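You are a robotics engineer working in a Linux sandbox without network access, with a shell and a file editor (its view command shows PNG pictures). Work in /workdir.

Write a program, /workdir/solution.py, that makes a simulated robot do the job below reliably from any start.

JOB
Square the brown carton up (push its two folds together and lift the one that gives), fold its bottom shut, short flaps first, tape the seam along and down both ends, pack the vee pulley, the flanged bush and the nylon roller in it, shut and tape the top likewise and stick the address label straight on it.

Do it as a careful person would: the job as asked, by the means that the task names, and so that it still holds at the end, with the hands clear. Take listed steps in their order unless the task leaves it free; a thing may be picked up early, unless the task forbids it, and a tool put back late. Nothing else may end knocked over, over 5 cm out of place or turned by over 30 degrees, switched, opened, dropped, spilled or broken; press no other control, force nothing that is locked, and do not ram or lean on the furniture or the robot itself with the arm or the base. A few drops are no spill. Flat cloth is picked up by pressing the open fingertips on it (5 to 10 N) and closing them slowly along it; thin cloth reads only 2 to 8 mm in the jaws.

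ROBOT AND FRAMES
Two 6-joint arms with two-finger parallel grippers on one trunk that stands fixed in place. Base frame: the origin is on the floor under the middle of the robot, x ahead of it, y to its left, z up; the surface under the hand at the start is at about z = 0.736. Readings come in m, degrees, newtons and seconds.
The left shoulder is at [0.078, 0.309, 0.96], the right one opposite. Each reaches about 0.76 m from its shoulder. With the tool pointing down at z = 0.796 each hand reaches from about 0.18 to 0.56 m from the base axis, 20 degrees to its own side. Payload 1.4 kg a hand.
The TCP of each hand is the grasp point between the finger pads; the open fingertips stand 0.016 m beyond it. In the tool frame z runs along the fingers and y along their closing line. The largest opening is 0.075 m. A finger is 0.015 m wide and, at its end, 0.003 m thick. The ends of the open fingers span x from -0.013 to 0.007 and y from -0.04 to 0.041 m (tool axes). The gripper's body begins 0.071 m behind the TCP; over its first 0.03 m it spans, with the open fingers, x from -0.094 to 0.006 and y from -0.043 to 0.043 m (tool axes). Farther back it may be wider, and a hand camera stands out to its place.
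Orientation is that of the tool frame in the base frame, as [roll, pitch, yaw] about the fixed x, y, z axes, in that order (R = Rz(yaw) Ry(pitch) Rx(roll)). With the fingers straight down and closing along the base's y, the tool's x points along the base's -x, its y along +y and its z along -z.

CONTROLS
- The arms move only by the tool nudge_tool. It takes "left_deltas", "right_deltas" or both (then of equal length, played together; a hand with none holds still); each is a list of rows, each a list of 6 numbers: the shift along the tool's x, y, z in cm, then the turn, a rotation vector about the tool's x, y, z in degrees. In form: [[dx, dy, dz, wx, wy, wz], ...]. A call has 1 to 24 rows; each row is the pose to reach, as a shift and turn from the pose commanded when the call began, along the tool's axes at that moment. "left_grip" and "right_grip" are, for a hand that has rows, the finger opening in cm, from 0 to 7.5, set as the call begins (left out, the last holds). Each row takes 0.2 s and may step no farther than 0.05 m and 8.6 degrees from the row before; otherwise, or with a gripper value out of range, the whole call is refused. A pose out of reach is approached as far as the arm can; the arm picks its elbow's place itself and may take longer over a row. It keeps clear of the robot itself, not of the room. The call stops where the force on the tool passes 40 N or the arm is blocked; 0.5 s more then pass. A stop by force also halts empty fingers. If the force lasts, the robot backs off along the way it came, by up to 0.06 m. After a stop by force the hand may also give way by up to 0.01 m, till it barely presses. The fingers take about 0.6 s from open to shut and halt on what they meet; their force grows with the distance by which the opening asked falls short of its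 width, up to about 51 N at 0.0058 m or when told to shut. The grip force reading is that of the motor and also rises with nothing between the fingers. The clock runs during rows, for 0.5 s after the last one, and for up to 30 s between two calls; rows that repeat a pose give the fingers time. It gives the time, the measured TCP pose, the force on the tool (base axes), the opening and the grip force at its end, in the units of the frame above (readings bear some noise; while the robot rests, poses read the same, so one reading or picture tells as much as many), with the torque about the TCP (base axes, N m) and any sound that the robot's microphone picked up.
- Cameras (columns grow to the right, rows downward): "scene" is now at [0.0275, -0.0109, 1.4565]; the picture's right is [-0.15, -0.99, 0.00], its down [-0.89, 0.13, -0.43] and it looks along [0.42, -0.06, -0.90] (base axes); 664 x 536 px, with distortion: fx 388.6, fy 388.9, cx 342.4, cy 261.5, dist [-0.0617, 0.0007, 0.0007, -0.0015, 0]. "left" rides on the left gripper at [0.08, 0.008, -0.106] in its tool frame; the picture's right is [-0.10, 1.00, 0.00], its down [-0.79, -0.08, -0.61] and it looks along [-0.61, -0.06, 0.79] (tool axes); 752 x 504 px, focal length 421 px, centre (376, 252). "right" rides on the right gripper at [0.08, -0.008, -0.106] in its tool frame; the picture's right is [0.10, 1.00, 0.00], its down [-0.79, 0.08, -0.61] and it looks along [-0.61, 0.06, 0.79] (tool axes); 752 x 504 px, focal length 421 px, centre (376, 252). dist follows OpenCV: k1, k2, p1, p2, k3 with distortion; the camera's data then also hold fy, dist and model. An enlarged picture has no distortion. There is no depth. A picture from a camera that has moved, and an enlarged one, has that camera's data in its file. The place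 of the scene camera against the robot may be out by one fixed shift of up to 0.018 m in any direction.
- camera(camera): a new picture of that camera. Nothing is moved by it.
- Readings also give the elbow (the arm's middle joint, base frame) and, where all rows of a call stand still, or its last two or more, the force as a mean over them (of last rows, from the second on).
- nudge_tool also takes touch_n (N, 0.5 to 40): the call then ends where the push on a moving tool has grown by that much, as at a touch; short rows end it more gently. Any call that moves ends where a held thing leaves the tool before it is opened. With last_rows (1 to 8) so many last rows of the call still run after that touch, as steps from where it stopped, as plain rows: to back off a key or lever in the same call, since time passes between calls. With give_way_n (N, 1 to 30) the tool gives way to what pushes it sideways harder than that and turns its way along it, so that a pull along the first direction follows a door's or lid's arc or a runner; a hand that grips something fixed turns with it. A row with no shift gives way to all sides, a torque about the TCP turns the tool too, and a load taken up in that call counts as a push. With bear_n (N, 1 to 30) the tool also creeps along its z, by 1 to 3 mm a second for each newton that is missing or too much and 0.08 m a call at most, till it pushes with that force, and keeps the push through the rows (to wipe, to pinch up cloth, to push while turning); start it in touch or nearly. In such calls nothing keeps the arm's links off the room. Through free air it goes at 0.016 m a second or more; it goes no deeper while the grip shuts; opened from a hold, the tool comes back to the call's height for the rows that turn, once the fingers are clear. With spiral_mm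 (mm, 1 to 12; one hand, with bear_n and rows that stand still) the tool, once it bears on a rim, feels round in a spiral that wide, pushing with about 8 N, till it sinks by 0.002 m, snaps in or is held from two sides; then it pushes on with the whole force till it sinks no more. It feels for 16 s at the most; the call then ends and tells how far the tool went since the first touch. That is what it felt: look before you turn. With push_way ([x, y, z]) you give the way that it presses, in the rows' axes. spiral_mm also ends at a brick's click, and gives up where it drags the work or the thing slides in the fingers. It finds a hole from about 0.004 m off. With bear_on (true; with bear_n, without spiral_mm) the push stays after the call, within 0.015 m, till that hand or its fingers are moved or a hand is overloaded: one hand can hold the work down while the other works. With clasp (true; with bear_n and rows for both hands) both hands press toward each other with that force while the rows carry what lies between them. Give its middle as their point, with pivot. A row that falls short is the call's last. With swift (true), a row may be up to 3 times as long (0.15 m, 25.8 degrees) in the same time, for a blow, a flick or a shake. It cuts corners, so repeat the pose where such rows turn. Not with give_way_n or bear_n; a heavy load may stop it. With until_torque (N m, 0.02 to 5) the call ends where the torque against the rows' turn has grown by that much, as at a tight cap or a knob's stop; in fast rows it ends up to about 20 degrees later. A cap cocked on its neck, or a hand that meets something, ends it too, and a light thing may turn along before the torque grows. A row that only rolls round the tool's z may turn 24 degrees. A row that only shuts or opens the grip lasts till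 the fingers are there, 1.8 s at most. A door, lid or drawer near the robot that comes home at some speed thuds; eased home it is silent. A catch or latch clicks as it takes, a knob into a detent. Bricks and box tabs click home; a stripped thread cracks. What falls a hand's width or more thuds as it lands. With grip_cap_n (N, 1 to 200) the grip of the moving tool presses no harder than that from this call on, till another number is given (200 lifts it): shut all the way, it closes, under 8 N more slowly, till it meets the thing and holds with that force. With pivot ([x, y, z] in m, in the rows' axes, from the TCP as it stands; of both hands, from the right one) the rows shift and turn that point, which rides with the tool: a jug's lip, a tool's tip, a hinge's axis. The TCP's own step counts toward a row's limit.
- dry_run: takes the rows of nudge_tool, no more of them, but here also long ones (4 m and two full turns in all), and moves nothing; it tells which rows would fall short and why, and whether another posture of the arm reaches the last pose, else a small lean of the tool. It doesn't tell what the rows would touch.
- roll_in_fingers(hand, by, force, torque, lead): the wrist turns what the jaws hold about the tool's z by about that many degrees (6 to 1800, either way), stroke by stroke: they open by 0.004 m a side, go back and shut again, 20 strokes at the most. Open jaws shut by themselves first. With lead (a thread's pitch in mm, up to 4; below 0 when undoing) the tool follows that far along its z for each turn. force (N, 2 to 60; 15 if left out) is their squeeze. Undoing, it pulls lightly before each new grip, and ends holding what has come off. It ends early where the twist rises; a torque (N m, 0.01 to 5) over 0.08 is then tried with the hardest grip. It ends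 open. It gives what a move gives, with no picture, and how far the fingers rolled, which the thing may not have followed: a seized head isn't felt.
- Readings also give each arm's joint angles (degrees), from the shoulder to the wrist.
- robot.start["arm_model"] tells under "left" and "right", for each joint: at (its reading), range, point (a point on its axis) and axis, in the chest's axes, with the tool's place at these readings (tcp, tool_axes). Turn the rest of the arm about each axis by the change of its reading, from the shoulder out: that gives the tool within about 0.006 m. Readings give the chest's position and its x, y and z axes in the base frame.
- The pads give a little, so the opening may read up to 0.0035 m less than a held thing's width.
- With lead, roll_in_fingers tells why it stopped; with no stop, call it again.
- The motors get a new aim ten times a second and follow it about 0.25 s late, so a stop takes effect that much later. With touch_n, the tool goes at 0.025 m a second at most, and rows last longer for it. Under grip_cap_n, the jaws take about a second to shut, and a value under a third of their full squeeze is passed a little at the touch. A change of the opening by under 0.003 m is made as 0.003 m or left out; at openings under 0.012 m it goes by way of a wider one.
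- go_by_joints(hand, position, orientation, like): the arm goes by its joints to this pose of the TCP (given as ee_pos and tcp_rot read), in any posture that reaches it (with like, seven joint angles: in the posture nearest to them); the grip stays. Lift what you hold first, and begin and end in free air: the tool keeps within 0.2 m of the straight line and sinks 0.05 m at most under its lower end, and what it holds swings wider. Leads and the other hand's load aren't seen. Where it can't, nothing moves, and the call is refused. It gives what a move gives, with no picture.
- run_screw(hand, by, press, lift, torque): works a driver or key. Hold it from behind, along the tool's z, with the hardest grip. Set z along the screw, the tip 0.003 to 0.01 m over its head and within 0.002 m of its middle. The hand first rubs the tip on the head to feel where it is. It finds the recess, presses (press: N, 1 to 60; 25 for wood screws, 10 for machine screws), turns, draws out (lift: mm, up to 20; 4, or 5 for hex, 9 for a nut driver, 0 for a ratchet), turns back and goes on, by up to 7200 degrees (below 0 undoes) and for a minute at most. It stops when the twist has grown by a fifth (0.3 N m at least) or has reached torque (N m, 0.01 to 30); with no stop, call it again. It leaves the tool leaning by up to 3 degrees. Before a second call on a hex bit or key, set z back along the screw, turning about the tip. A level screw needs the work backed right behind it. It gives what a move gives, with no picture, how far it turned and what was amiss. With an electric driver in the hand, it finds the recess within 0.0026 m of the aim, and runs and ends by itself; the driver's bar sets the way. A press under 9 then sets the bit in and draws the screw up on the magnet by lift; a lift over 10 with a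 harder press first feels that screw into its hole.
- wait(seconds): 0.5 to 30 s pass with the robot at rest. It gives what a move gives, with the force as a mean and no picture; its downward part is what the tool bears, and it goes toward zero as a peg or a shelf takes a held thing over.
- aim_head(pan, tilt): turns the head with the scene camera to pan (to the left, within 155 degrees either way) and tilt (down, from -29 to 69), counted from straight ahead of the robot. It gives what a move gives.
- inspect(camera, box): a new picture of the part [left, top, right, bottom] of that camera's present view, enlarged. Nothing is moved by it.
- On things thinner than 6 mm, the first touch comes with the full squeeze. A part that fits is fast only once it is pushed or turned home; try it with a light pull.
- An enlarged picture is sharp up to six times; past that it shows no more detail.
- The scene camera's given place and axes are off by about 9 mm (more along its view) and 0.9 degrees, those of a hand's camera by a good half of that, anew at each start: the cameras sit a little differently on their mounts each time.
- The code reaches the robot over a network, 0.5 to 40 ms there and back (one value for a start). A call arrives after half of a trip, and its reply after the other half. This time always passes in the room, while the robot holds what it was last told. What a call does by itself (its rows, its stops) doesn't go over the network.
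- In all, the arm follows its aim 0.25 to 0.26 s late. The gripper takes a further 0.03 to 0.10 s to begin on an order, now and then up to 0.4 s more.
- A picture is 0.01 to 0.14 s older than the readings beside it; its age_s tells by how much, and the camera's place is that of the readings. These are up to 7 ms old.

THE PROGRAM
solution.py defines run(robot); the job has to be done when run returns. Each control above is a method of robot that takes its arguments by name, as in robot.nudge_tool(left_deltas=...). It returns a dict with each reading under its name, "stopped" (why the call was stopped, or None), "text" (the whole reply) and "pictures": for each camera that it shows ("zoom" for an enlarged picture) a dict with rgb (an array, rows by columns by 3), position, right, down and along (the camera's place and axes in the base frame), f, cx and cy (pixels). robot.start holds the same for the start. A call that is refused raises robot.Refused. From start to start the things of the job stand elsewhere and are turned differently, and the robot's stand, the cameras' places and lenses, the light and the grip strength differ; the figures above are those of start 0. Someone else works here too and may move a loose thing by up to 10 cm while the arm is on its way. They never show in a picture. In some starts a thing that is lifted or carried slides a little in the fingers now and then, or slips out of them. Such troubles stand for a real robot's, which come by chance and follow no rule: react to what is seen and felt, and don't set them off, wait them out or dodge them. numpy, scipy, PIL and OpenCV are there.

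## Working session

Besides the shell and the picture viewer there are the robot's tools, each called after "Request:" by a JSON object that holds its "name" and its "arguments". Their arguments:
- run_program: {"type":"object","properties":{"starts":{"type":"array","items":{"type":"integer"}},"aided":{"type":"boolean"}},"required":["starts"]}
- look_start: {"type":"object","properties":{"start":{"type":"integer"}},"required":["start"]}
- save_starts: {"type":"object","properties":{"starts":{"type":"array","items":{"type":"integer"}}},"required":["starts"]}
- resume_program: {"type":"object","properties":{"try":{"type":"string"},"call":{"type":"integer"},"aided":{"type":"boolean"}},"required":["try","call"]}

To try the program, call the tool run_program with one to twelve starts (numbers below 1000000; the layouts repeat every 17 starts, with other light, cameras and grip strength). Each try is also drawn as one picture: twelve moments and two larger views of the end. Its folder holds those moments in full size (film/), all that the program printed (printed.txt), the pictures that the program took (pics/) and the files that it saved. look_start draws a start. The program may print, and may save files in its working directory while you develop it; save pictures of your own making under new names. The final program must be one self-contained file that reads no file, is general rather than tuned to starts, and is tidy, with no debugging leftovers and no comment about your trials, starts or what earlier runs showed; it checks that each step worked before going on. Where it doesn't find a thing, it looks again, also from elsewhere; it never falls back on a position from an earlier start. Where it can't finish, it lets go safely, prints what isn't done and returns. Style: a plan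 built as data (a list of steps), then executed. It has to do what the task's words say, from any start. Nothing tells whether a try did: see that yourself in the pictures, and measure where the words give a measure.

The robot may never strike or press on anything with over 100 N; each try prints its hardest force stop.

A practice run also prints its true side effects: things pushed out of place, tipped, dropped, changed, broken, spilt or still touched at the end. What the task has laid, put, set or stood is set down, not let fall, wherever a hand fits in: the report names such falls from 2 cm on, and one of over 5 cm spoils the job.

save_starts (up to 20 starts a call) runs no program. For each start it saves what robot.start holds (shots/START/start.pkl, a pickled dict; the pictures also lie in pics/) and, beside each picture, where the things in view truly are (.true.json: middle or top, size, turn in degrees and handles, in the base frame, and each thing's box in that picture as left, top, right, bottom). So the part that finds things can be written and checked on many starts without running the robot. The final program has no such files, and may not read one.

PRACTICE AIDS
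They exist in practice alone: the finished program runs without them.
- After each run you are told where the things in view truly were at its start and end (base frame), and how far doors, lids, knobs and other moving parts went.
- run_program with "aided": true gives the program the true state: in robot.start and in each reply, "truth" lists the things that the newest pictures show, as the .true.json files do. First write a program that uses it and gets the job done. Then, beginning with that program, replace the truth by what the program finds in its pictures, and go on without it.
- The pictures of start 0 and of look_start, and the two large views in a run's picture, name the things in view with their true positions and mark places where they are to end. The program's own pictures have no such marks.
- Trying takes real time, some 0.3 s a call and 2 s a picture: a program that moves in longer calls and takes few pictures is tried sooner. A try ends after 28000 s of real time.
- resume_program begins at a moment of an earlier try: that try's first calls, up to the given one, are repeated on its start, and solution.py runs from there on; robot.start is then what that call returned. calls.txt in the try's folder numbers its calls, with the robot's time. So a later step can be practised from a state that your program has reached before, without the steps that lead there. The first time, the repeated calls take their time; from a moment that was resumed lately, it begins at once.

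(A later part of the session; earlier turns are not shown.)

```bash
cd /workdir && wc -l src/*.py && cat src/motion.py
```

```text
  124 src/cam.py
  168 src/eyes.py
  160 src/flaps.py
  137 src/flat.py
  111 src/job.py
  391 src/kin.py
   45 src/label.py
  206 src/motion.py
  107 src/pack.py
   39 src/plan.py
  106 src/survey.py
  118 src/tape.py
  170 src/things.py
   40 src/turn.py
 1922 total
# ---------------------------------------------------------------- moving

OPEN = 0.075


class Failed(Exception):
    """A step did not work out."""


def legs(ways, first, last=None):
    """A part of each hand's way."""
    return {hand: way[first:last] for hand, way in ways.items()}


def first_that_works(attempt, choices, trouble):
    for choice in choices:
        try:
            return attempt(*choice)
        except Failed:
            continue
    raise Failed(trouble)


class Hand:
    """One arm's readings and what it was last told.

    `stated` is the arm as the robot believes it to be, `arm` as the cameras show it to be.
    """

    def __init__(self, name, start):
        self.name = name
        self.side = 1 if name == "left" else -1
        self.arm = self.stated = Arm(start["arm_model"][name], np.array(start["chest position"]))
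        self.read(start)
        self.aim, self.lead, self.opening = self.q, np.zeros(6), self.gap
        self.carry()

    def carry(self, name=None, load=(), weight=0.0, at=TCP):
        """Note what the hand holds: balls that cover it and where its weight acts, in the tool's axes."""
        self.holds, self.load, self.burden = name, list(load), (weight * UP, at)

    def read(self, reply):
        self.q = np.array(reply[self.name + "_joint angles"], float)[Arm.LIVE]
        self.force = np.array(reply[self.name + "_ft_force"], float)
        self.gap = float(reply[self.name + "_finger_gap"])

    def within(self, q):
        return np.clip(q, *(self.arm.range + [2.5, -2.5]).T)

    def rows(self, track):
        """Rows for nudge_tool that take the aim along the track; each joint is led on by what its friction holds it back."""
        start = last = self.stated.fk(self.aim + self.lead)
        rows = []
        for q in track:
            wanted = np.clip(self.lead + q - self.aim, -Arm.FRICTION, Arm.FRICTION)
            for share in (1, 0.5, 0.25, 0):
                lead = self.lead + share * (wanted - self.lead)
                pose = self.stated.fk(q + lead)
                if np.all(np.array(apart(last, pose)) < [0.049, 8.4]):
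                    break
            self.aim, self.lead, last = q, lead, pose
            rows.append(np.r_[100 * start[1].T @ (pose[0] - start[0]), np.degrees(rotvec(start[1].T @ pose[1]))].tolist())
        return rows

    def place(self, local=TIP):
        p, R = self.arm.fk(self.q)
        return p + R @ local

    def pushing(self, q, force, local=TIP):
        """The aim at which the soft joints stand at q while the tool's point pushes with that force."""
        p, R, points, axes, _ = self.arm.chain(q)
        return q + np.degrees(cross(axes, p + R @ local - points) @ force / Arm.STIFFNESS)

    def balls(self, q=None, room=0.015):
        shape = self.arm.shape(self.opening, self.load)
        centres = self.arm.cover(self.arm.chain(self.q if q is None else q), shape)
        return [ball(c, r + room) for c, r in zip(centres, shape[2])]


class Rig:
    """Both arms, moved by joint angles."""

    def __init__(self, robot):
        self.robot = robot
        self.left, self.right = self.hands = Hand("left", robot.start), Hand("right", robot.start)
        self.sounds = []

    def other(self, hand):
        return self.right if hand is self.left else self.left

    def note(self, reply):
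        self.left.read(reply)
        self.right.read(reply)
        self.sounds += [str(reply["heard"])] if reply.get("heard") else []
        return reply

    def wait(self, seconds):
        self.note(self.robot.wait(seconds=seconds))

    def play(self, tracks, grips=None, **options):
        """Send equally long lists of joint angles, one entry a row."""
        for first in range(0, len(next(iter(tracks.values()))), 24):
            args = dict(options)
            for hand, track in tracks.items():
                args[hand.name + "_deltas"] = hand.rows(track[first:first + 24])
                if grips and hand in grips and first == 0:
                    hand.opening = grips[hand]
                    args[hand.name + "_grip"] = 100 * grips[hand]
            reply = self.note(self.robot.nudge_tool(**args))
            short = [h for h in tracks if any(key.startswith(h.name + " hand out of reach") for key in reply)]
            for hand in tracks:
                if reply["stopped"]:
                    hand.aim, hand.lead = hand.q, np.zeros(6)
                elif hand in short:
                    self.settle(hand)
            slid = re.search(r"row (\d+).*left the tool", reply["stopped"] or "")
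            if slid and not any(hand.holds for hand in tracks):
                return self.follow(legs(tracks, first + int(slid.group(1)) - 1), step=0.015)
            if reply["stopped"] or short:
                raise Failed("an arm was stopped" if reply["stopped"] else "an arm fell short")

    def settle(self, hand):
        """Make the arm's present pose its aim."""
        hand.aim, hand.lead = hand.within(hand.q), np.zeros(6)
        p, R = hand.stated.fk(hand.aim)
        try:
            self.note(self.robot.go_by_joints(hand=hand.name, position=p.tolist(), like=np.insert(hand.aim, 2, 0).tolist(),
                                              orientation=Rot.from_matrix(R).as_euler("xyz", degrees=True).tolist()))
        except self.robot.Refused:
            pass

    def tracks(self, ways, step, swing):
        """Cut lists of joint angles into rows of at most so many metres and degrees; the hands keep in step."""
        legs = max(len(way) for way in ways.values())
        ways = {h: [h.aim] + [h.within(way[min(i, len(way) - 1)]) for i in range(legs)] for h, way in ways.items()}
        tracks = {h: [] for h in ways}
        for i in range(legs):
            n, excess = 1, 1.0
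            while True:
                n = int(np.ceil(n * excess))
                part = {h: np.linspace(way[i], way[i + 1], n + 1) for h, way in ways.items()}
                poses = [[h.arm.fk(q) for q in qs] for h, qs in part.items()]
                excess = max(max(d / step, a / swing) for ps in poses for d, a in map(apart, ps, ps[1:]))
                if excess <= 1:
                    break
            for h in ways:
                tracks[h] += list(part[h][1:])
        return tracks

    def follow(self, ways, step=0.03, swing=7.0, grips=None, rest=0, **options):
        """Go through lists of joint angles, then stand still for `rest` rows."""
        self.play({h: track + track[-1:] * rest for h, track in self.tracks(ways, step, swing).items()}, grips, **options)

    def grip(self, hand, gap, **options):
        self.play({hand: [hand.aim]}, {hand: gap}, **options)

    def plan(self, hand, goals, boxes, gap=None, seed=None, tips=False, **options):
        """Aims for the joints at which the hand meets the goals and pushes with their forces."""
        planner = Planner(hand.arm, hand.arm.shape(hand.opening if gap is None else gap, hand.load, tips), goals, boxes, **options)
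        Q = planner.solve(seed)[0]
        miss, depth = planner.faults(Q)
        plan_note(hand, planner, Q, miss, depth)  #D
        if miss > 0.008 or depth > 0.003:
            raise Failed(f"the {hand.name} hand has no room or no reach")
        return np.array([hand.pushing(q, goal.force, goal.local) + hand.pushing(q, *hand.burden) - q for q, goal in zip(Q, goals)])

    def shifted(self, hand, *shifts):
        """Joint angles that take the hand from where it is by these shifts, keeping its attitude as far as it can."""
        p, R = hand.arm.fk(hand.q)
        goals = [Goal(p + shift, oriented(R, 0.5), local=TCP, weight=1.0) for shift in shifts]
        return [hand.pushing(q, *hand.burden) for q in Planner(hand.arm, hand.arm.shape(0), goals, [ball(-UP, 0)]).solve(hand.q)[0]]

    def routes(self, targets, boxes, gaps):
        """Ways for the hands to go one after the other, in the order given."""
        at, ways = {h: h.q for h in (self.left, self.right)}, {}
        for hand, q in targets.items():
            other = self.other(hand)
            shape = hand.arm.shape(gaps.get(hand, hand.opening), hand.load)
            routers = (Router(hand.arm, shape, boxes + other.balls(at[other], 0.01), hand.q, q, margin) for margin in (0.03, 0.012))
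            ways[hand] = next(filter(None, map(Router.solve, routers)), None)
            if ways[hand] is None:
                return None
            at[hand] = q
        return ways

    def travel(self, targets, boxes, grips=None):
        """Take the hands through free air to the given joint angles; fingers shut on setting off and open on arriving."""
        closing = {h: gap for h, gap in (grips or {}).items() if gap < h.opening}
        opening = {h: gap for h, gap in (grips or {}).items() if gap > h.opening}
        ways = self.routes(targets, boxes, closing)
        if ways is None and len(targets) > 1:
            ways = self.routes(dict(reversed(targets.items())), boxes, closing)
        if ways is None:
            raise Failed("no free way for the arm")
        turns = [ways]
        if len(ways) > 1 and min(self.between(*qs) for qs in zip(*map(self.tracks(ways, 0.03, 8).get, (self.left, self.right)))) < 0.04:
            turns = [{hand: way} for hand, way in ways.items()]
        for moving in turns:
            self.follow(moving, step=0.04, swing=7.0, grips=closing)
        if opening:
            self.play({h: [h.aim] for h in opening}, opening)

    def between(self, left, right):
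        """The room between the two arms at these postures."""
        centres, radii = (np.array(part) for part in list(zip(*self.right.balls(right, 0)))[::3])
        return (Obstacles(self.left.balls(left, 0)).gaps(centres).min(axis=1) - radii).min()
```

```bash
cd /workdir && cat src/flaps.py src/tape.py
```

```text
# ---------------------------------------------------------------- flaps


def pinch_goal(carton, side, along, lean, angle=None, back=0.0, camera=1, force=(0, 0, 0), radius=0.06):
    """The fingers round a flap's free edge, leaning along its crease by that many degrees."""
    hinge, axes = carton.flap(side, angle)
    tool = axes @ frame([-cos(lean), 0, sin(lean)], [0, 0, -camera])
    return Goal(hinge + axes @ [radius, 0, along] - back * tool[:, 2], oriented(tool, 1.0), local=TCP, force=force)


def short_side(hand):
    """A hand's short flap, where along its crease the hand works, and how it leans."""
    return (LEFT, 0.035, -5) if hand.side > 0 else (RIGHT, 0.018, -22)


def short_pinch(carton, hand, **options):
    return pinch_goal(carton, *short_side(hand), camera=-1, **options)


def check_pinch(job, hands):
    if min(hand.gap for hand in hands) < -1:
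        raise Failed("the fingers missed the flap")


def pinch_shorts(job, hands):
    """Take hold of the short flaps, each with the hand on its side."""
    rig = job.rig
    ways = {h: rig.plan(h, [short_pinch(job.carton, h, back=back) for back in (0.06, 0.0)], job.room("carton"), gap=OPEN) for h in hands}
    job.approach(ways, OPEN)
    rig.follow(legs(ways, 1), step=0.015)
    rig.follow(legs(ways, 1), grips=dict.fromkeys(hands, 0), grip_cap_n=200)
    check_pinch(job, hands)


def push_goal(carton, hand, angle, inward=1, push=0.0, off=0.0, up=0.0):
    """One finger of the open hand against the short flap on its side, to push it in (1) or out (-1)."""
    side, along, lean = short_side(hand)
    hinge, upright = carton.flap(side, 0)
    axes = carton.flap(side, angle)[1]
    tool = upright @ frame([-cos(lean), 0, sin(lean)], EZ)
    finger = [-0.003, 0.04 * inward * np.sign(tool[:, 1] @ upright[:, 1]), 0.015]
    below_edge = carton.flap(side, inward * max(inward * angle, 20))[1][:, 0] * np.interp(angle, [90, 135], [0.018, 0.03])
    point = hinge + axes @ [carton.FLAP, -0.002 * inward, along] - below_edge + upright @ [up, -off * inward, 0]
    return Goal(point, oriented(tool, 0.6), local=finger, force=push * (inward * axes[:, 1] - 0.25 * UP))


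def push_short(job, hand, end, force):
    """Push a short flap round to that angle, while the other hand holds the opposite one."""
    rig, anchor, carton, side = job.rig, job.rig.other(hand), job.carton, short_side(hand)[0]
    start = carton.flaps[side]
    inward = np.sign(end - start)
    goals = [push_goal(carton, hand, start, inward, off=0.022, up=up) for up in (0.055, 0)] + [push_goal(carton, hand, start, inward)]
    for angle in np.arange(end, start, -20 * inward)[::-1]:
        goals.append(push_goal(carton, hand, angle, inward, force * np.interp(abs(angle - start), [0, 20], [0.5, 1])))
    way = rig.plan(hand, goals, job.room("carton"), gap=OPEN)
    job.approach({hand: way}, OPEN)
    brace = [anchor.pushing(anchor.aim, -0.7 * goal.force * [1, 1, 0] - UP) for goal in goals]
    rig.follow({hand: way[1:], anchor: brace[1:-1] + [anchor.aim]}, step=0.012)
    job.carton = carton.folded({side: end})
    st(job, "pushed")  #D


def spread_flap(job):
    """Bend the near short flap outward, which makes room for the hand."""
    pinch_shorts(job, [job.rig.right])
    push_short(job, job.rig.left, -100, 4)
    job.rig.wait(8)
    job.let_go(job.rig.hands, rise=0.09)
    job.carton = job.carton.folded({LEFT: -60})
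    job.park()
    if job.see_carton(flaps=[LEFT]).flaps[LEFT] > -35:
        raise Failed("the flap does not stay open")


def tuck_short(job, hand):
    """Push a short flap in and clamp it to its wall, bent well past shut."""
    rig, (side, along, _) = job.rig, short_side(hand)
    push_short(job, hand, 130, 5)
    hinge, upright = job.carton.flap(side, 0)
    clamp = Goal(hinge + upright @ [-0.034, 0.014, along], push_goal(job.carton, hand, 0).along, force=-4.5 * UP)
    rig.follow({hand: rig.plan(hand, [clamp], job.room("carton"), seed=hand.q)}, step=0.004, grips={hand: 0.024}, grip_cap_n=20, rest=4)
    st(job, "clamped", True)  #D


def fold_shorts(job):
    left, right = job.rig.hands
    pinch_shorts(job, [right])
    tuck_short(job, left)
    job.let_go([right])
    tuck_short(job, right)
    job.rig.wait(12)
    job.let_go([left, right], 0.055, 0.13)
    job.carton = job.carton.folded({LEFT: 85, RIGHT: 85})
    job.park()
    job.see_carton()


def hold_shorts(job):
    """Keep both short flaps down with the open fingers of the right hand."""
    rig, right, carton = job.rig, job.rig.right, job.carton
    tool = carton.axes @ frame([0, -sin(8), -cos(8)], -EY)
    stages = (0.11, 0), (0.03, 0), (-0.014, 2)
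    goals = [Goal(carton.rim + carton.axes @ [0, -0.042, height], oriented(tool, 0.6), force=-press * UP) for height, press in stages]
    way = rig.plan(right, goals, job.room("carton"), gap=OPEN)
    job.approach({right: way}, OPEN)
    rig.follow({right: way[1:]}, step=0.015)
    st(job, "holding", True)  #D


def crease_long(job, side, helper=None):
    """Take a long flap by its near end and roll it almost shut; the helper leaves once it covers the short flaps."""
    rig, left, carton = job.rig, job.rig.left, job.carton
    sign, start = 1 if side == BACK else -1, carton.flaps[side]

    def at(angle, press=0.0, back=0.0):
        return pinch_goal(carton, side, -0.089 * sign, 68 * sign, angle, back, sign, -press * UP, 0.044 + back)

    goals = [at(start, back=0.04), at(start), at(start, 4), at(15, 5), at(32, 6), at(50, 7), at(65, 8), at(80, 8), at(65, 3), at(45), at(45, back=0.04)]
    way = rig.plan(left, goals, job.room("carton"), gap=0.02)
    job.approach({left: way}, 0.05)
    rig.follow({left: way[1:2]}, step=0.015)
    rig.grip(left, 0, grip_cap_n=200)
    st(job, "pinched")  #D
    check_pinch(job, [left])
    if helper:
        hold_shorts(job)
    rig.follow({left: way[2:5]}, step=0.012, swing=5)
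    st(job, "32", True)  #D
    if helper:
        rig.follow({helper: rig.shifted(helper, *np.array([[0, 0.005, 0.03], [0, 0.03, 0.08], [0.06, 0.03, 0.14]]) @ carton.axes.T)}, step=0.02)
    rig.follow({left: way[5:8]}, step=0.012, swing=5)
    st(job, "80", True)  #D
    rig.wait(10)
    rig.follow({left: way[8:10]}, step=0.012, swing=5)
    rig.grip(left, 0.03)
    rig.follow({left: way[10:]}, step=0.015)
    job.carton = carton.folded({side: 45})
    job.park()
    if job.see_carton().flaps[side] < 28:
        raise Failed("the long flap does not stay bent")


def fold_longs(job):
    crease_long(job, FRONT, job.rig.right)
    crease_long(job, BACK)


def hold_longs(job):
    """Press both long flaps shut with the left hand's fingers astride the seam."""
    rig, left, carton = job.rig, job.rig.left, job.carton
    stages = (0.09, 0), (0.04, 0), (0.02, 10), (0.008, 16), (0.004, 19)
    goals = [fingertip(carton.rim - 0.045 * carton.u + height * UP, carton.u, 24, -carton.u, -press * UP, 0.6) for height, press in stages]
    way = rig.plan(left, goals, job.room("carton"), gap=OPEN)
    job.approach({left: way}, OPEN)
    rig.follow({left: way[1:3]}, step=0.012)
    rig.follow({left: way[3:4]}, step=0.01, grips={left: 0.05})
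    rig.follow({left: way[4:]}, step=0.01, grips={left: 0.035})
    job.carton = carton.folded(dict.fromkeys(range(4), 90))
    rig.wait(10)
    st(job, "shut", True)  #D
# ---------------------------------------------------------------- the tape gun

# The roller's way over the carton. Each entry: along the seam and above the rim (m), how far the surface
# there faces from up toward the far end and how far the gun leans (degrees), push and pull (N).
TAPE_ON = [(0.105, -0.045, 90, -15, 0, 0), (0.105, -0.045, 90, -15, 5, 2.5), (0.105, 0.002, 90, -15, 4, 2.5), (0.105, 0.016, 90, -15, 1.5, 2.5),
           (0.1, 0.002, 0, -15, 0, 1), (0.095, 0, 0, -15, 6, 1), (0.07, 0, 0, -10, 7, 2.5), (0.05, 0, 0, -12, 7, 2.5)]
TAPE_OFF = [(0, 0, 0, 5, 7, 1.5), (-0.05, 0, 0, 25, 6, 1.5), (-0.095, 0, 0, 40, 5, 1.5), (-0.125, 0, 0, 45, 2, 1.5),
            (-0.12, -0.015, -90, 48, 0, 1.5), (-0.105, -0.015, -90, 50, 4, 1.5), (-0.105, -0.05, -90, 52, 4, 1.5)]
TAPE_CUT = [(-0.105, -0.05, -90, 35, 4, 0), (-0.105, -0.05, -90, 20, 4, 0), (-0.125, -0.05, -90, 18, 0, 0), (-0.14, 0.05, -90, 18, 0, 0)]


def in_hand(point, camera=1):
    """A point of the held gun in the tool's axes; the hand's camera is on the nose's side (1) or the other (-1)."""
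    return (point - Gun.GRIP) * [camera, -camera, -1]


def handle_goal(gun, camera, height):
    return Goal(gun.at(Gun.GRIP) + height * UP, oriented(frame(-UP, camera * gun.axes[:, 0]), 1.0), local=TCP)


def take_gun(job, camera):
    rig, hand, gun = job.rig, job.rig.right, job.see_gun()
    way = rig.plan(hand, [handle_goal(gun, camera, height) for height in (0.09, 0.045, 0.0)], job.room("gun"), gap=OPEN)
    job.approach({hand: way}, OPEN)
    rig.follow({hand: way[1:]}, step=0.02)
    rig.grip(hand, 0, grip_cap_n=200)
    if abs(hand.gap - Gun.HANDLE) > 0.006:
        raise Failed("the fingers missed the gun's handle")
    hand.carry("gun", [(*in_hand(point, camera), radius) for point, radius in Gun.BALLS], Gun.WEIGHT, in_hand(Gun.MASS, camera))
    rig.follow({hand: rig.shifted(hand, 0.02 * UP)}, step=0.015)
    gun_note(job, "taken", camera)  #D


def lay_gun(job, gun, camera):
    rig, hand = job.rig, job.rig.right
    rig.follow({hand: rig.plan(hand, [handle_goal(gun, camera, 0.02)], job.room(sunk=0.03), seed=hand.q)}, step=0.02, swing=6)
    hand.carry()
    way = rig.plan(hand, [handle_goal(gun, camera, height) for height in (0.0, 0.09)], job.room("gun"), seed=hand.q)
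    rig.follow({hand: way[:1]}, step=0.01)
    rig.grip(hand, OPEN)
    rig.follow({hand: way[1:]}, step=0.02)
    job.things["gun"] = gun


def gun_ready(job):
    """The gun, turned about its handle so that the wrist can take it the way it is needed."""
    grip = job.gun_home.at(Gun.GRIP)
    axes = turn(UP, azimuth(job.rig.right.arm.point[0] - grip) - 105)
    return Gun(grip - axes @ Gun.GRIP, axes)


def turn_gun(job, goal):
    job.park()
    take_gun(job, -1)
    lay_gun(job, goal, -1)
    job.park()
    gun = job.see_gun()
    if np.any(np.array(apart((gun.foot, gun.axes), (goal.foot, goal.axes))) > [0.02, 8]):
        raise Failed("the gun does not lie as it should")


def ready_gun(job):
    turn_gun(job, gun_ready(job))


def return_gun(job):
    turn_gun(job, job.gun_home)


def roller_goal(carton, along, height, facing, pitch, push, pull):
    normal, ahead = carton.axes @ [sin(facing), 0, cos(facing)], carton.axes @ [-cos(facing), 0, sin(facing)]
    tool = carton.axes @ frame(EY, [sin(pitch), 0, -cos(pitch)])
    point = carton.rim + carton.axes @ [along, 0, height] + (Gun.ROLLER_RADIUS + Carton.BOARD / 2) * normal
    return Goal(point, [(EZ, tool[:, 2], 1.5), (EX, tool[:, 0], 0.5)], local=in_hand(Gun.ROLLER), force=pull * ahead - push * normal)


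def hold_aside(job, way):
    """Move the left hand from the seam to a corner of the carton, out of the gun's way."""
    rig, (left, right), carton = job.rig, job.rig.hands, job.carton
    goals = [fingertip(carton.rim + carton.axes @ [-0.06, 0.06, height], -carton.w, 45, -carton.u, -press * UP)
             for height, press in ((0.03, 0), (0.004, 0), (0.002, 13))]
    aside = rig.plan(left, goals, job.room("carton") + [b for q in way for b in right.balls(q, 0.02)], gap=0)
    rig.follow({left: rig.shifted(left, 0.005 * UP, 0.03 * UP)}, step=0.015)
    rig.follow({left: aside[:1]}, grips={left: 0})
    rig.follow({left: aside[1:]}, step=0.012)


def tape_seam(job):
    """Hold the long flaps shut and run the gun up the far end, along the seam and down the near end."""
    rig, (left, right) = job.rig, job.rig.hands
    hold_longs(job)
    carton = job.see_carton()
    take_gun(job, 1)
    rig.follow({right: rig.shifted(right, 0.05 * UP, 0.13 * UP)}, step=0.02)
    goals = [roller_goal(carton, *stage) for stage in [(0.135, -0.035, 90, -15, 0, 0)] + TAPE_ON + TAPE_OFF + TAPE_CUT]
    way = rig.plan(right, goals, job.room("carton"))
    job.approach({right: way})
    gun_note(job, "ready", 1, True)  #D

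    def roll(first, last):
        held = left.aim
        for k in range(first, last):  #D
            rig.follow({right: way[k:k + 1], left: [left.pushing(held, -0.6 * goals[k].force * [1, 1, 0])]}, step=0.008, swing=3); gun_note(job, k, 1, k in (4, 8, 12, 15, 18))  #D
        rig.follow({right: way[first:last], left: [left.pushing(held, -0.6 * g.force * [1, 1, 0]) for g in goals[first:last]]}, step=0.008, swing=3)  #F

    half, rig.sounds = 1 + len(TAPE_ON), []
    roll(1, half)
    hold_aside(job, way[half:])
    roll(half, len(way))
    heard = " ".join(rig.sounds)
    rig.follow({left: rig.shifted(left, 0.005 * UP, 0.05 * UP + 0.03 * carton.w)}, step=0.015)
    job.park(left)
    job.approach({right: rig.plan(right, [handle_goal(gun_ready(job), 1, 0.1)], job.room())})
    lay_gun(job, gun_ready(job), 1)
    job.park()
    job.see_carton()
    if "snap" not in heard:
        raise Failed("no tape was cut")
```

```bash
cd /workdir && cat src/job.py src/plan.py
```

```text
# ---------------------------------------------------------------- what the robot knows


class Job:
    """The robot, and the things on the table as they were last seen.

    `flat` and `upright` are the carton as it is to lie for squaring and to stand for all that follows.
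    """

    PARKED = {"left": np.array([-25.0, -10, 100, 60, 90, 0]), "right": np.array([-50.0, -10, 100, 60, 90, 0])}

    def __init__(self, robot):
        self.robot, self.rig = robot, Rig(robot)
        self.eyes = Eyes(self.rig)
        self.table, self.edge, self.drawings, self.things = 0.74, None, [], {}
        self.flat = self.upright = self.gun_home = None

    @property
    def carton(self):
        return self.things["carton"]

    @carton.setter
    def carton(self, carton):
        self.things["carton"] = carton

    def room(self, *but, sunk=0.0):
        """Boxes for the table, the robot's stand, the neighbour's bench and all things but those named or held."""
        fixed = [block([-1, -2, 0], [2, 2, self.table - sunk]), block([-0.2, -0.42, 0.85], [0.15, 0.42, 0.9]),
                 block([0, 0.38, 0], [2, 2, self.table + 0.07]), block([0.6, 0.38, 0], [2, 2, self.table + 0.3])]
        but += tuple(hand.holds for hand in self.rig.hands)
        return fixed + [b for name, thing in self.things.items() if name not in but for b in thing.boxes()]

    def inset(self, point):
        """How far a point lies inside the table's edge."""
        return cv2.pointPolygonTest(self.edge, (float(point[0]), float(point[1])), True)

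    def park(self, *hands):
        away = {h: self.PARKED[h.name] for h in hands or self.rig.hands if np.abs(h.q - self.PARKED[h.name]).max() > 5}
        if away:
            self.rig.travel(away, self.room())

    def approach(self, ways, gap=None):
        """Bring the hands through free air to where their ways begin."""
        self.rig.travel({hand: way[0] for hand, way in ways.items()}, self.room(), None if gap is None else dict.fromkeys(ways, gap))

    def let_go(self, hands, gap=OPEN, rise=0.06):
        self.rig.play({hand: [hand.aim] for hand in hands}, dict.fromkeys(hands, gap))
        self.rig.follow({hand: self.rig.shifted(hand, 0.02 * UP, rise * UP) for hand in hands}, step=0.02)

    def accept(self, name, fit, thing, least=0.6):
        """Take a thing's new place if the picture bears it out."""
        agreement, shown = fit.agreement(thing)
        fit_note(self, name, fit, thing, agreement, shown)  #D
        if agreement < least or shown < 0.25:
            raise Failed(f"the {name} is not to be seen")
        self.things[name] = thing
        return thing

    def see_carton(self, *guesses, skew=True, flaps=()):
        """Find the carton near one of the guesses, with its skew and the angles of its raised long flaps and of those named."""
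        guesses = guesses or [self.carton]
        flaps = list(flaps) + [side for side in (FRONT, BACK) if guesses[0].n[2] > 0.7 and guesses[0].flaps[side] < 70]
        view, colours, arms = self.eyes.sight(guesses[0].centre, 0.62)
        drawn = grown(view.outline(self.drawings), 5) & colours.brown
        fit = Fit((view, solid(colours.brown) & ~drawn, (colours.wood | ~arms) & ~drawn))

        def near(guess):
            def changed(x):
                moved = guess.but(centre=guess.centre + [*x[:2], 0], axes=turn(UP, x[2]) @ guess.axes, skew=max(Carton.FLAT, guess.skew + x[3]))
                return moved.folded(dict(zip(flaps, guess.flaps[flaps] + x[4:]))).resting(self.table)
            return fit.best(changed, [0.015, 0.015, 5, 8 * skew] + [10] * len(flaps))

        return self.accept("carton", fit, max(map(near, guesses), key=fit.score), 0.7)

    def see_gun(self, hand=None):
        """Find the gun by its red hub and handle."""
        middle = self.things["gun"].foot if "gun" in self.things else None
        view, colours, arms = self.eyes.sight(middle, 0.55, hand)
        chart = Chart(self.table + 0.045, 0.002, y=(0.25, -0.85))
        reds = [oblong(rim) for rim in chart.patches(grown(view.sample(chart.points, colours.red.astype(np.uint8)), 1))[:2]]
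        if len(reds) < 2:
            raise Failed("the gun is not to be seen")
        hub, handle = (red[0] for red in sorted(reds, key=lambda red: red[2] / (red[3] + 1e-6)))
        axes = turn(UP, azimuth(hub - handle) - 12.5)
        guess = Gun((hub - axes @ Gun.ROLL) * [1, 1, 0] + self.table * UP, axes)
        fit = Fit((view, colours.red | colours.orange, colours.wood | ~arms))
        return self.accept("gun", fit, fit.best(guess.moved, [0.008, 0.008, 4]))

    def see_label(self):
        """Find the label as a white sheet with the dark feeder round its far end."""
        middle = self.things["label"].at(Label.HEIGHT * UP) if "label" in self.things else None
        view, colours, arms = self.eyes.sight(middle, 0.35)
        shown = ~arms & ~grown(view.outline(self.things["leaflet"].hulls()), 6)
        chart = Chart(self.table + Label.HEIGHT, 0.004, (0.8, 0.3), (0.3, -0.7))
        white, dark = (view.sample(chart.points, (mask & shown).astype(np.float32)) for mask in (colours.white, colours.light < -0.4))
        middle = chart.point(cv2.minMaxLoc(blur(white, 5) * blur(dark, 11))[3]) - Label.HEIGHT * UP
        fit = Fit((view, solid(colours.white & shown), shown))
        found = [fit.best(Label(middle, turn(UP, yaw)).moved, [0.01, 0.01, 10]) for yaw in (-40, 0, 40)]
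        return self.accept("label", fit, max(found, key=fit.score))

    def see_part(self, name, hand=None):
        """Find a part: from the hand or the head where it was, or else anywhere on the table."""
        known = [(self.things[name].foot, 0.14)] if name in self.things else []
        for near, reach in known + [(np.array([0.47, y, self.table]), 0.28) for y in (0.05, -0.45) if not hand]:
            view, colours, _ = self.eyes.sight(near, 2.3 * reach, hand)
            part, score = PARTS[name].spotted(view, colours, near, reach)
            fit_note(self, name, None, part, score, 1)  #D
            if score > 0.6:
                self.things[name] = part
                return part
        raise Failed(f"the {name} is not to be seen")
# ---------------------------------------------------------------- the plan

PLAN = [
    ("learn where cameras and fingers are", calibrate),
    ("find the things", find_things),
    ("make room for the carton", make_room),
    ("square the carton up", open_up),
    ("stand it bottom up", stand_up),
    ("set it square", set_square),
    ("lay the tape gun ready", ready_gun),
    ("fold the bottom's short flaps", fold_shorts),
    ("fold the bottom's long flaps", fold_longs),
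    ("tape the bottom", tape_seam),
    ("turn the carton over", turn_over),
    ("open the top wide", spread_flap),
    ("pack the vee pulley", pack, "vee pulley", 0.068, 45),
    ("pack the flanged bush", pack, "flanged bush", 0.012, 12),
    ("pack the nylon roller", pack, "nylon roller", -0.044, 8),
    ("fold the top's short flaps", fold_shorts),
    ("fold the top's long flaps", fold_longs),
    ("tape the top", tape_seam),
    ("stick the label on", stick_label),
    ("put the tape gun back", return_gun),
]


def run(robot):
    robot, job, first = begin(robot)  #D
    job = Job(robot)  #F
    for index, (what, step, *details) in enumerate(PLAN):
        if index < first: continue  #D
        if step_note(job, index, what): return  #D
        try:
            step(job, *details)
        except (Failed, robot.Refused) as trouble:
            fail_note(job, trouble)  #D
            print(f"Could not {what}: {trouble}.")
            return
    step_note(job, len(PLAN), "end")  #D
```

```bash
cd /workdir && cat src/kin.py
```

```text
import copy
import re

import cv2
import numpy as np
from scipy.optimize import least_squares, minimize
from scipy.sparse.csgraph import dijkstra
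from scipy.spatial.transform import Rotation as Rot

# ---------------------------------------------------------------- geometry

EX, EY, UP = np.eye(3)
EZ = UP
TCP, TIP = np.zeros(3), np.array([0.002, 0.0, 0.014])
CUBE = np.array([[x, y, z] for x in (-1, 1) for y in (-1, 1) for z in (-1, 1)])
RING = np.array([[np.cos(a), np.sin(a), 0] for a in np.arange(24) * np.pi / 12])


def unit(v):
    v = np.asarray(v, float)
    return v / np.linalg.norm(v)


def cos(deg):
    return np.cos(np.radians(deg))


def sin(deg):
    return np.sin(np.radians(deg))


def heading(deg):
    return np.array([cos(deg), sin(deg), 0.0])


def azimuth(v):
    return np.degrees(np.arctan2(v[1], v[0]))


def wrap(deg, period=360):
    return (deg + period / 2) % period - period / 2


def cross(a, b):
    return a[..., [1, 2, 0]] * b[..., [2, 0, 1]] - a[..., [2, 0, 1]] * b[..., [1, 2, 0]]


def turn(axis, deg):
    """Rotation matrix about an axis."""
    x, y, z = unit(axis)
    K = np.array([[0, -z, y], [z, 0, -x], [-y, x, 0]])
    return np.eye(3) + sin(deg) * K + (1 - cos(deg)) * K @ K


def rotvec(R):
    return Rot.from_matrix(R).as_rotvec()


def tilted(degrees):
    """Rotation matrix for a rotation vector in degrees."""
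    return Rot.from_rotvec(np.radians(degrees)).as_matrix()


def frame(z, x):
    """Axes with the third along z and the first as near to x as can be."""
    z = unit(z)
    x = unit(np.asarray(x, float) - z * np.dot(x, z))
    return np.column_stack([x, cross(z, x), z])


def blend(a, b, t):
    """The pose that lies the share t of the way from pose a to pose b."""
    return a[0] + t * (b[0] - a[0]), Rot.from_rotvec(t * rotvec(b[1] @ a[1].T)).as_matrix() @ a[1]


def apart(a, b):
    """Distance (m) and angle (degrees) between two poses."""
    return np.linalg.norm(a[0] - b[0]), np.degrees(np.arccos(np.clip((np.sum(a[1] * b[1]) - 1) / 2, -1, 1)))


class Obstacles:
    """A set of rounded boxes: (centre, axes, half sizes, radius)."""

    def __init__(self, boxes):
        self.centre, self.axes, self.half, self.radius = (np.array(part, float) for part in zip(*boxes))

    def gaps(self, points):
        """The distance from each point to each box."""
        x, y, z = (np.abs(points @ axis - np.sum(self.centre.T * axis, axis=0)) - half for axis, half in zip(self.axes.T, self.half.T))
        outside = np.sqrt(np.maximum(x, 0) ** 2 + np.maximum(y, 0) ** 2 + np.maximum(z, 0) ** 2)
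        return outside + np.minimum(np.maximum(np.maximum(x, y), z), 0) - self.radius

    def distance(self, points):
        """For each point, the distance to the nearest box and the way away from it."""
        gaps = self.gaps(points)
        near = gaps.argmin(axis=1)
        local = np.einsum("pi,pij->pj", points - self.centre[near], self.axes[near])
        over = np.abs(local) - self.half[near]
        outside = np.linalg.norm(np.maximum(over, 0), axis=1, keepdims=True)
        way = np.where(outside > 0, np.maximum(over, 0) / np.maximum(outside, 1e-9), np.eye(3)[over.argmax(axis=1)])
        return gaps.min(axis=1), np.einsum("pij,pj->pi", self.axes[near], way * np.sign(local))


def box(centre, axes, half, radius=0.0):
    return centre, axes, half, radius


def ball(centre, radius):
    return centre, np.eye(3), np.zeros(3), radius


def block(low, high):
    return box(np.add(low, high) / 2, np.eye(3), np.subtract(high, low) / 2)


def corners(centre, axes, half, radius=0.0):
    return centre + (CUBE * np.add(half, radius)) @ axes.T


def drum(foot, radius, height):
    """Points round both ends of an upright cylinder."""
    return foot + np.vstack([radius * RING, radius * RING + height * UP])


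# ---------------------------------------------------------------- the arm


class Arm:
    """Kinematics and shape of one arm, from the model that the robot gives."""

    LIVE = [0, 1, 3, 4, 5, 6]
    UPRIGHT = np.array([0.0, 0, 90, 90, 90, 0])
    LEVERS = np.array([1.0, 1, 0.9, 0.5, 0.5, 0.3])
    FRICTION = np.array([0.2, 0.6, 0.4, 0.5, 0.45, 0.4])
    STIFFNESS = np.array([80.0, 80, 80, 10, 10, 10])

    def __init__(self, model, chest):
        self.at, self.range, point, axis = (np.array(model[key], float)[self.LIVE] for key in ("at", "range", "point", "axis"))
        tool = Rot.from_matrix(np.array(model["tool_axes"]).T).as_matrix()
        self._set(np.array(model["tcp"]) + chest, tool, point + chest, np.array([unit(a) for a in axis]))
        self._set(*self.chain(self.UPRIGHT)[:4])
        self.at = self.UPRIGHT

    def _set(self, tcp, tool, point, axis):
        self.tcp, self.tool, self.point, self.axis = tcp, tool, point, axis
        self.K = np.array([[[0, -z, y], [z, 0, -x], [-y, x, 0]] for x, y, z in axis])
        self.KK = self.K @ self.K

    def bent(self, offsets, tilts):
        """This arm with its joints' zeros and axes off by so many degrees."""
        arm = copy.copy(self)
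        arm.at = self.at - offsets
        arm._set(self.tcp, self.tool, self.point, np.array([unit(a) for a in self.axis + np.radians(tilts)]))
        return arm

    def chain(self, q):
        """Tool place and axes, the joints' points and axes, and how each link has turned."""
        a = np.radians(np.asarray(q) - self.at)[:, None, None]
        steps = np.eye(3) + np.sin(a) * self.K + (1 - np.cos(a)) * self.KK
        R, t = np.eye(3), np.zeros(3)
        points, axes, turns = np.empty((6, 3)), np.empty((6, 3)), np.empty((6, 3, 3))
        for i in range(6):
            points[i], axes[i] = R @ self.point[i] + t, R @ self.axis[i]
            turns[i] = R = R @ steps[i]
            t = points[i] - R @ self.point[i]
        return R @ self.tcp + t, R @ self.tool, points, axes, turns

    def fk(self, q):
        return self.chain(q)[:2]

    def jac(self, q):
        p, R, points, axes, _ = self.chain(q)
        return p, R, np.vstack([cross(axes, p - points).T, axes.T])

    def ik(self, p, R, q, margin=1.5):
        """Joint angles near q for a tool pose, and what they miss it by (m)."""
        lo, hi = self.range[:, 0] + margin, self.range[:, 1] - margin
        q = np.clip(q, lo, hi)
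        for _ in range(40):
            p0, R0, J = self.jac(q)
            e = np.r_[p - p0, 0.1 * rotvec(R @ R0.T)]
            miss = np.linalg.norm(e)
            if miss < 1e-5:
                break
            J[3:] *= 0.1
            pull = J.T @ e
            J[:, ((q <= lo) & (pull < 0)) | ((q >= hi) & (pull > 0))] = 0
            step = np.degrees(np.linalg.solve(J.T @ J + (1e-6 + 0.05 * miss ** 2) * np.eye(6), J.T @ e))
            new = np.clip(q + step * min(1, 20 / max(np.abs(step).max(), 1e-9)), lo, hi)
            if np.abs(new - q).max() < 1e-3:
                break
            q = new
        return q, miss

    def shape(self, gap, load=(), tips=True):
        """Balls that cover the arm and its load: the link of each, its place on the link, its radius."""
        finger = [(0.0, 0.002, 0.010, 0.005), (-0.004, 0.003, -0.006, 0.008)] if tips else []
        finger += [(-0.022, 0.002, -0.016, 0.009), (-0.004, 0.008, -0.028, 0.012), (-0.04, 0.006, -0.034, 0.012),
                   (-0.006, 0.023, -0.052, 0.013), (-0.04, 0.023, -0.052, 0.013), (-0.078, 0.006, -0.056, 0.013)]
        tool = [(x, s * (gap / 2 + y), z, r) for x, y, z, r in finger for s in (1, -1)]
        tool += [(x, y, -0.072, 0.016) for x in (-0.009, -0.044, -0.079) for y in (-0.03, 0, 0.03)]
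        tool += [(-0.044, 0, z, 0.033) for z in (-0.105, -0.135, -0.166)]
        tool += [(0.088, 0, -0.114, 0.019), (0.055, 0, -0.117, 0.01), (0.02, 0, -0.12, 0.01)] + list(load)
        balls = [(5, self.tcp + self.tool @ b[:3], b[3]) for b in tool]
        shoulder, elbow, wrist = self.point[1:4]
        balls += [(3, wrist + [x, 0, -0.074], 0.036) for x in (0.035, 0.07)] + [(3, wrist, 0.046)]
        balls += [(2, wrist - [x, 0, 0], r) for x, r in ((0.05, 0.036), (0.1, 0.036), (0.15, 0.042), (0.2, 0.055), (0.245, 0.07))]
        balls += [(1, shoulder + (elbow - shoulder) * t, r) for t, r in ((0.5, 0.05), (0.75, 0.055), (1.0, 0.065))]
        link, place, radius = (np.array(part) for part in zip(*balls))
        return link, place - self.point[link], radius

    def cover(self, chain, shape):
        link, place, _ = shape
        return chain[2][link] + np.einsum("bij,bj->bi", chain[4][link], place)

    def sweep(self, Q, shape):
        return np.array([self.cover(self.chain(q), shape) for q in Q])


class Router:
    """Finds a way through free air between two postures, on a road map of random postures."""

    def __init__(self, arm, shape, boxes, start, end, margin):
        self.arm, self.shape, self.obstacles = arm, shape, Obstacles(boxes)
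        self.start, self.end, self.margin = start, end, margin
        self.anchors = arm.sweep([start, end], shape)
        self.slack = self.obstacles.gaps(self.anchors) - shape[2][:, None] - 0.002

    def free(self, Q):
        """Which postures keep the margin; near the two ends, less of it is asked."""
        centres = self.arm.sweep(Q, self.shape)
        need = self.margin
        for anchor, slack in zip(self.anchors, self.slack):
            need = np.minimum(need, slack + 0.2 * np.linalg.norm(centres - anchor, axis=2, keepdims=True))
        return (self.obstacles.gaps(centres) - self.shape[2][:, None] >= need).all(axis=(1, 2))

    def postures(self, random, count):
        lo, hi = (self.arm.range + Planner.JOINT_ROOM[:, None] * [1, -1]).T
        near = []
        for q in (self.start, self.end):
            p, R = self.arm.fk(q)
            near += [self.arm.ik(p + far * way, R, q, 6)[0] for far in (0.05, 0.12) for way in (UP, -R[:, 2])]
        line = self.start + random.random((count, 1)) * (self.end - self.start)
        line += random.random((count, 1)) ** 2 * (Arm.UPRIGHT - line) * [0, 1, 0.7, 0.3, 0.5, 0]
        Q = np.vstack([near, np.clip(line + random.normal(size=(count, 6)) * 25 * random.random((count, 1)), lo, hi)])
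        return np.vstack([self.start, self.end, Q[self.free(Q)]])

    def joined(self, a, b):
        return self.free(np.linspace(a, b, 3 + int(np.linalg.norm((a - b) * Arm.LEVERS) / 2.5))[1:-1]).all()

    def solve(self):
        if self.joined(self.start, self.end):
            return [self.end]
        Q = self.postures(np.random.default_rng(0), 120)
        cost, checked = np.linalg.norm((Q[:, None] - Q) * Arm.LEVERS, axis=2) + 3, set()
        for _ in range(400):
            before, path = dijkstra(cost, indices=1, return_predecessors=True)[1], [0]
            if before[0] < 0:
                break
            while path[-1] != 1:
                path.append(before[path[-1]])
            for a, b in zip(path, path[1:]):
                if (a, b) not in checked and not self.joined(Q[a], Q[b]):
                    cost[a, b] = cost[b, a] = np.inf
                    break
                checked.add((a, b))
            else:
                return list(Q[path[1:]])
        return None


class Goal:
    """A wish for one moment of a motion.

    The tool's point `local` is to lie at `point`. Each entry of `along` and
    `across` is (tool vector, room vector, weight in mm a degree): the two are
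    to be parallel, or square to each other. `avoid` lists boxes to keep off.
    """

    def __init__(self, point=None, along=(), across=(), avoid=(), local=TIP, weight=3.0, fixed=None, force=(0, 0, 0)):
        self.point, self.along, self.across, self.avoid = point, list(along), list(across), list(avoid)
        self.local, self.weight, self.fixed, self.force = np.asarray(local, float), weight, fixed, np.asarray(force, float)


def oriented(R, weight):
    """Entries of Goal.along that ask for the tool axes R."""
    return [(axis, R @ axis, weight * 0.7) for axis in np.eye(3)]


class Planner:
    """Finds joint angles for a list of goals by least squares."""

    MARGIN = 0.008
    JOINT_ROOM = np.array([6, 6, 8, 7, 9, 5])

    def __init__(self, arm, shape, goals, boxes, smooth=0.03, margin=MARGIN):
        self.arm, self.shape, self.goals, self.smooth, self.margin = arm, shape, goals, smooth, margin
        self.obstacles = [Obstacles(list(boxes) + goal.avoid) for goal in goals]

    def terms(self, q, goal, obstacles):
        """Misses (mm) at one goal, and how they change with each joint (per degree)."""
        chain = p, R, points, axes, _ = self.arm.chain(q)
        mm, misses, rows = np.radians(1000), [], []
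        if goal.fixed is not None:
            return 20 * (q - goal.fixed), 20 * np.eye(6)
        if goal.point is not None:
            at = p + R @ goal.local
            misses.append(1000 * goal.weight * (at - goal.point))
            rows.append(mm * goal.weight * cross(axes, at - points).T)
        for own, way, weight in goal.along:
            misses.append(np.degrees(weight) * (R @ own - way))
            rows.append(weight * cross(axes, R @ own).T)
        for own, way, weight in goal.across:
            misses.append([np.degrees(weight) * (R @ own) @ way])
            rows.append([weight * cross(axes, R @ own) @ way])
        centres = self.arm.cover(chain, self.shape)
        dist, away = obstacles.distance(centres)
        depth = self.shape[2] + self.margin - dist
        hit = depth > 0
        if hit.any():
            moves = np.einsum("bji,bi->bj", cross(axes, centres[hit, None] - points), away[hit])
            misses.append(1500 * depth[hit])
            rows.append(-1.5 * mm * moves * (np.arange(6) <= self.shape[0][hit, None]))
        beyond = q - np.clip(q, self.arm.range[:, 0] + self.JOINT_ROOM, self.arm.range[:, 1] - self.JOINT_ROOM)
        return np.concatenate(misses + [4 * beyond]), np.vstack(rows + [4 * np.diag(beyond != 0)])

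    def system(self, Q, which):
        n = len(Q)
        D = np.kron(np.diff(np.eye(n), axis=0), np.eye(6)) * self.smooth
        H = D.T @ D
        g = H @ Q.ravel()
        cost = g @ Q.ravel()
        for i, k in enumerate(which):
            r, J = self.terms(Q[i], self.goals[k], self.obstacles[k])
            H[6 * i:6 * i + 6, 6 * i:6 * i + 6] += J.T @ J
            g[6 * i:6 * i + 6] += J.T @ r
            cost += r @ r
        return cost, H, g

    def refine(self, Q, which=None, rounds=60):
        which = range(len(Q)) if which is None else which
        Q, damping = np.array(Q, float), 0.3
        cost, H, g = self.system(Q, which)
        for _ in range(rounds):
            step = np.linalg.solve(H + damping * np.eye(len(g)), -g).reshape(Q.shape)
            trial = np.clip(Q + step, self.arm.range[:, 0] + 2, self.arm.range[:, 1] - 2)
            got = self.system(trial, which)
            if got[0] < cost:
                done = cost - got[0] < 1e-4 * cost + 1e-3 and damping < 0.01
                Q, (cost, H, g), damping = trial, got, damping / 4
                if done:
                    break
            else:
                damping = damping * 6 + 1e-4
                if damping > 1e4:
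                    break
        return Q, cost

    def solve(self, seed=None):
        """Best joint angles for all goals, from the seed or else from several postures that face the middle goal."""
        n = len(self.goals)
        if seed is None:
            first = n // 2
            facing = azimuth(self.goals[first].point - self.arm.point[0]) * self.arm.axis[0][2]
            seeds = [[facing, 20, 110, 10, 90, roll] for roll in (0, 80, -80)]
        else:
            first, seeds = 0, [seed]
        tried, best = [], None
        for q in seeds:
            Q = np.zeros((n, 6))
            Q[first] = self.refine([q], [first])[0][0]
            if any(np.abs(Q[first] - other).max() < 5 for other in tried):
                continue
            tried.append(Q[first].copy())
            for k in list(range(first + 1, n)) + list(range(first - 1, -1, -1)):
                Q[k] = self.refine([Q[k - 1 if k > first else k + 1]], [k], 15)[0][0]
            got = self.refine(Q)
            if best is None or got[1] < best[1]:
                best = got
        return best

    def faults(self, Q):
        """The worst miss of a goal's point and the deepest reach into an obstacle (m)."""
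        miss, depth = 0.0, -1.0
        for q, goal, obstacles in zip(Q, self.goals, self.obstacles):
            if goal.fixed is None:
                chain = self.arm.chain(q)
                depth = max(depth, (self.shape[2] - obstacles.distance(self.arm.cover(chain, self.shape))[0]).max())
                if goal.point is not None:
                    miss = max(miss, np.linalg.norm(chain[0] + chain[1] @ goal.local - goal.point))
        return miss, depth
```

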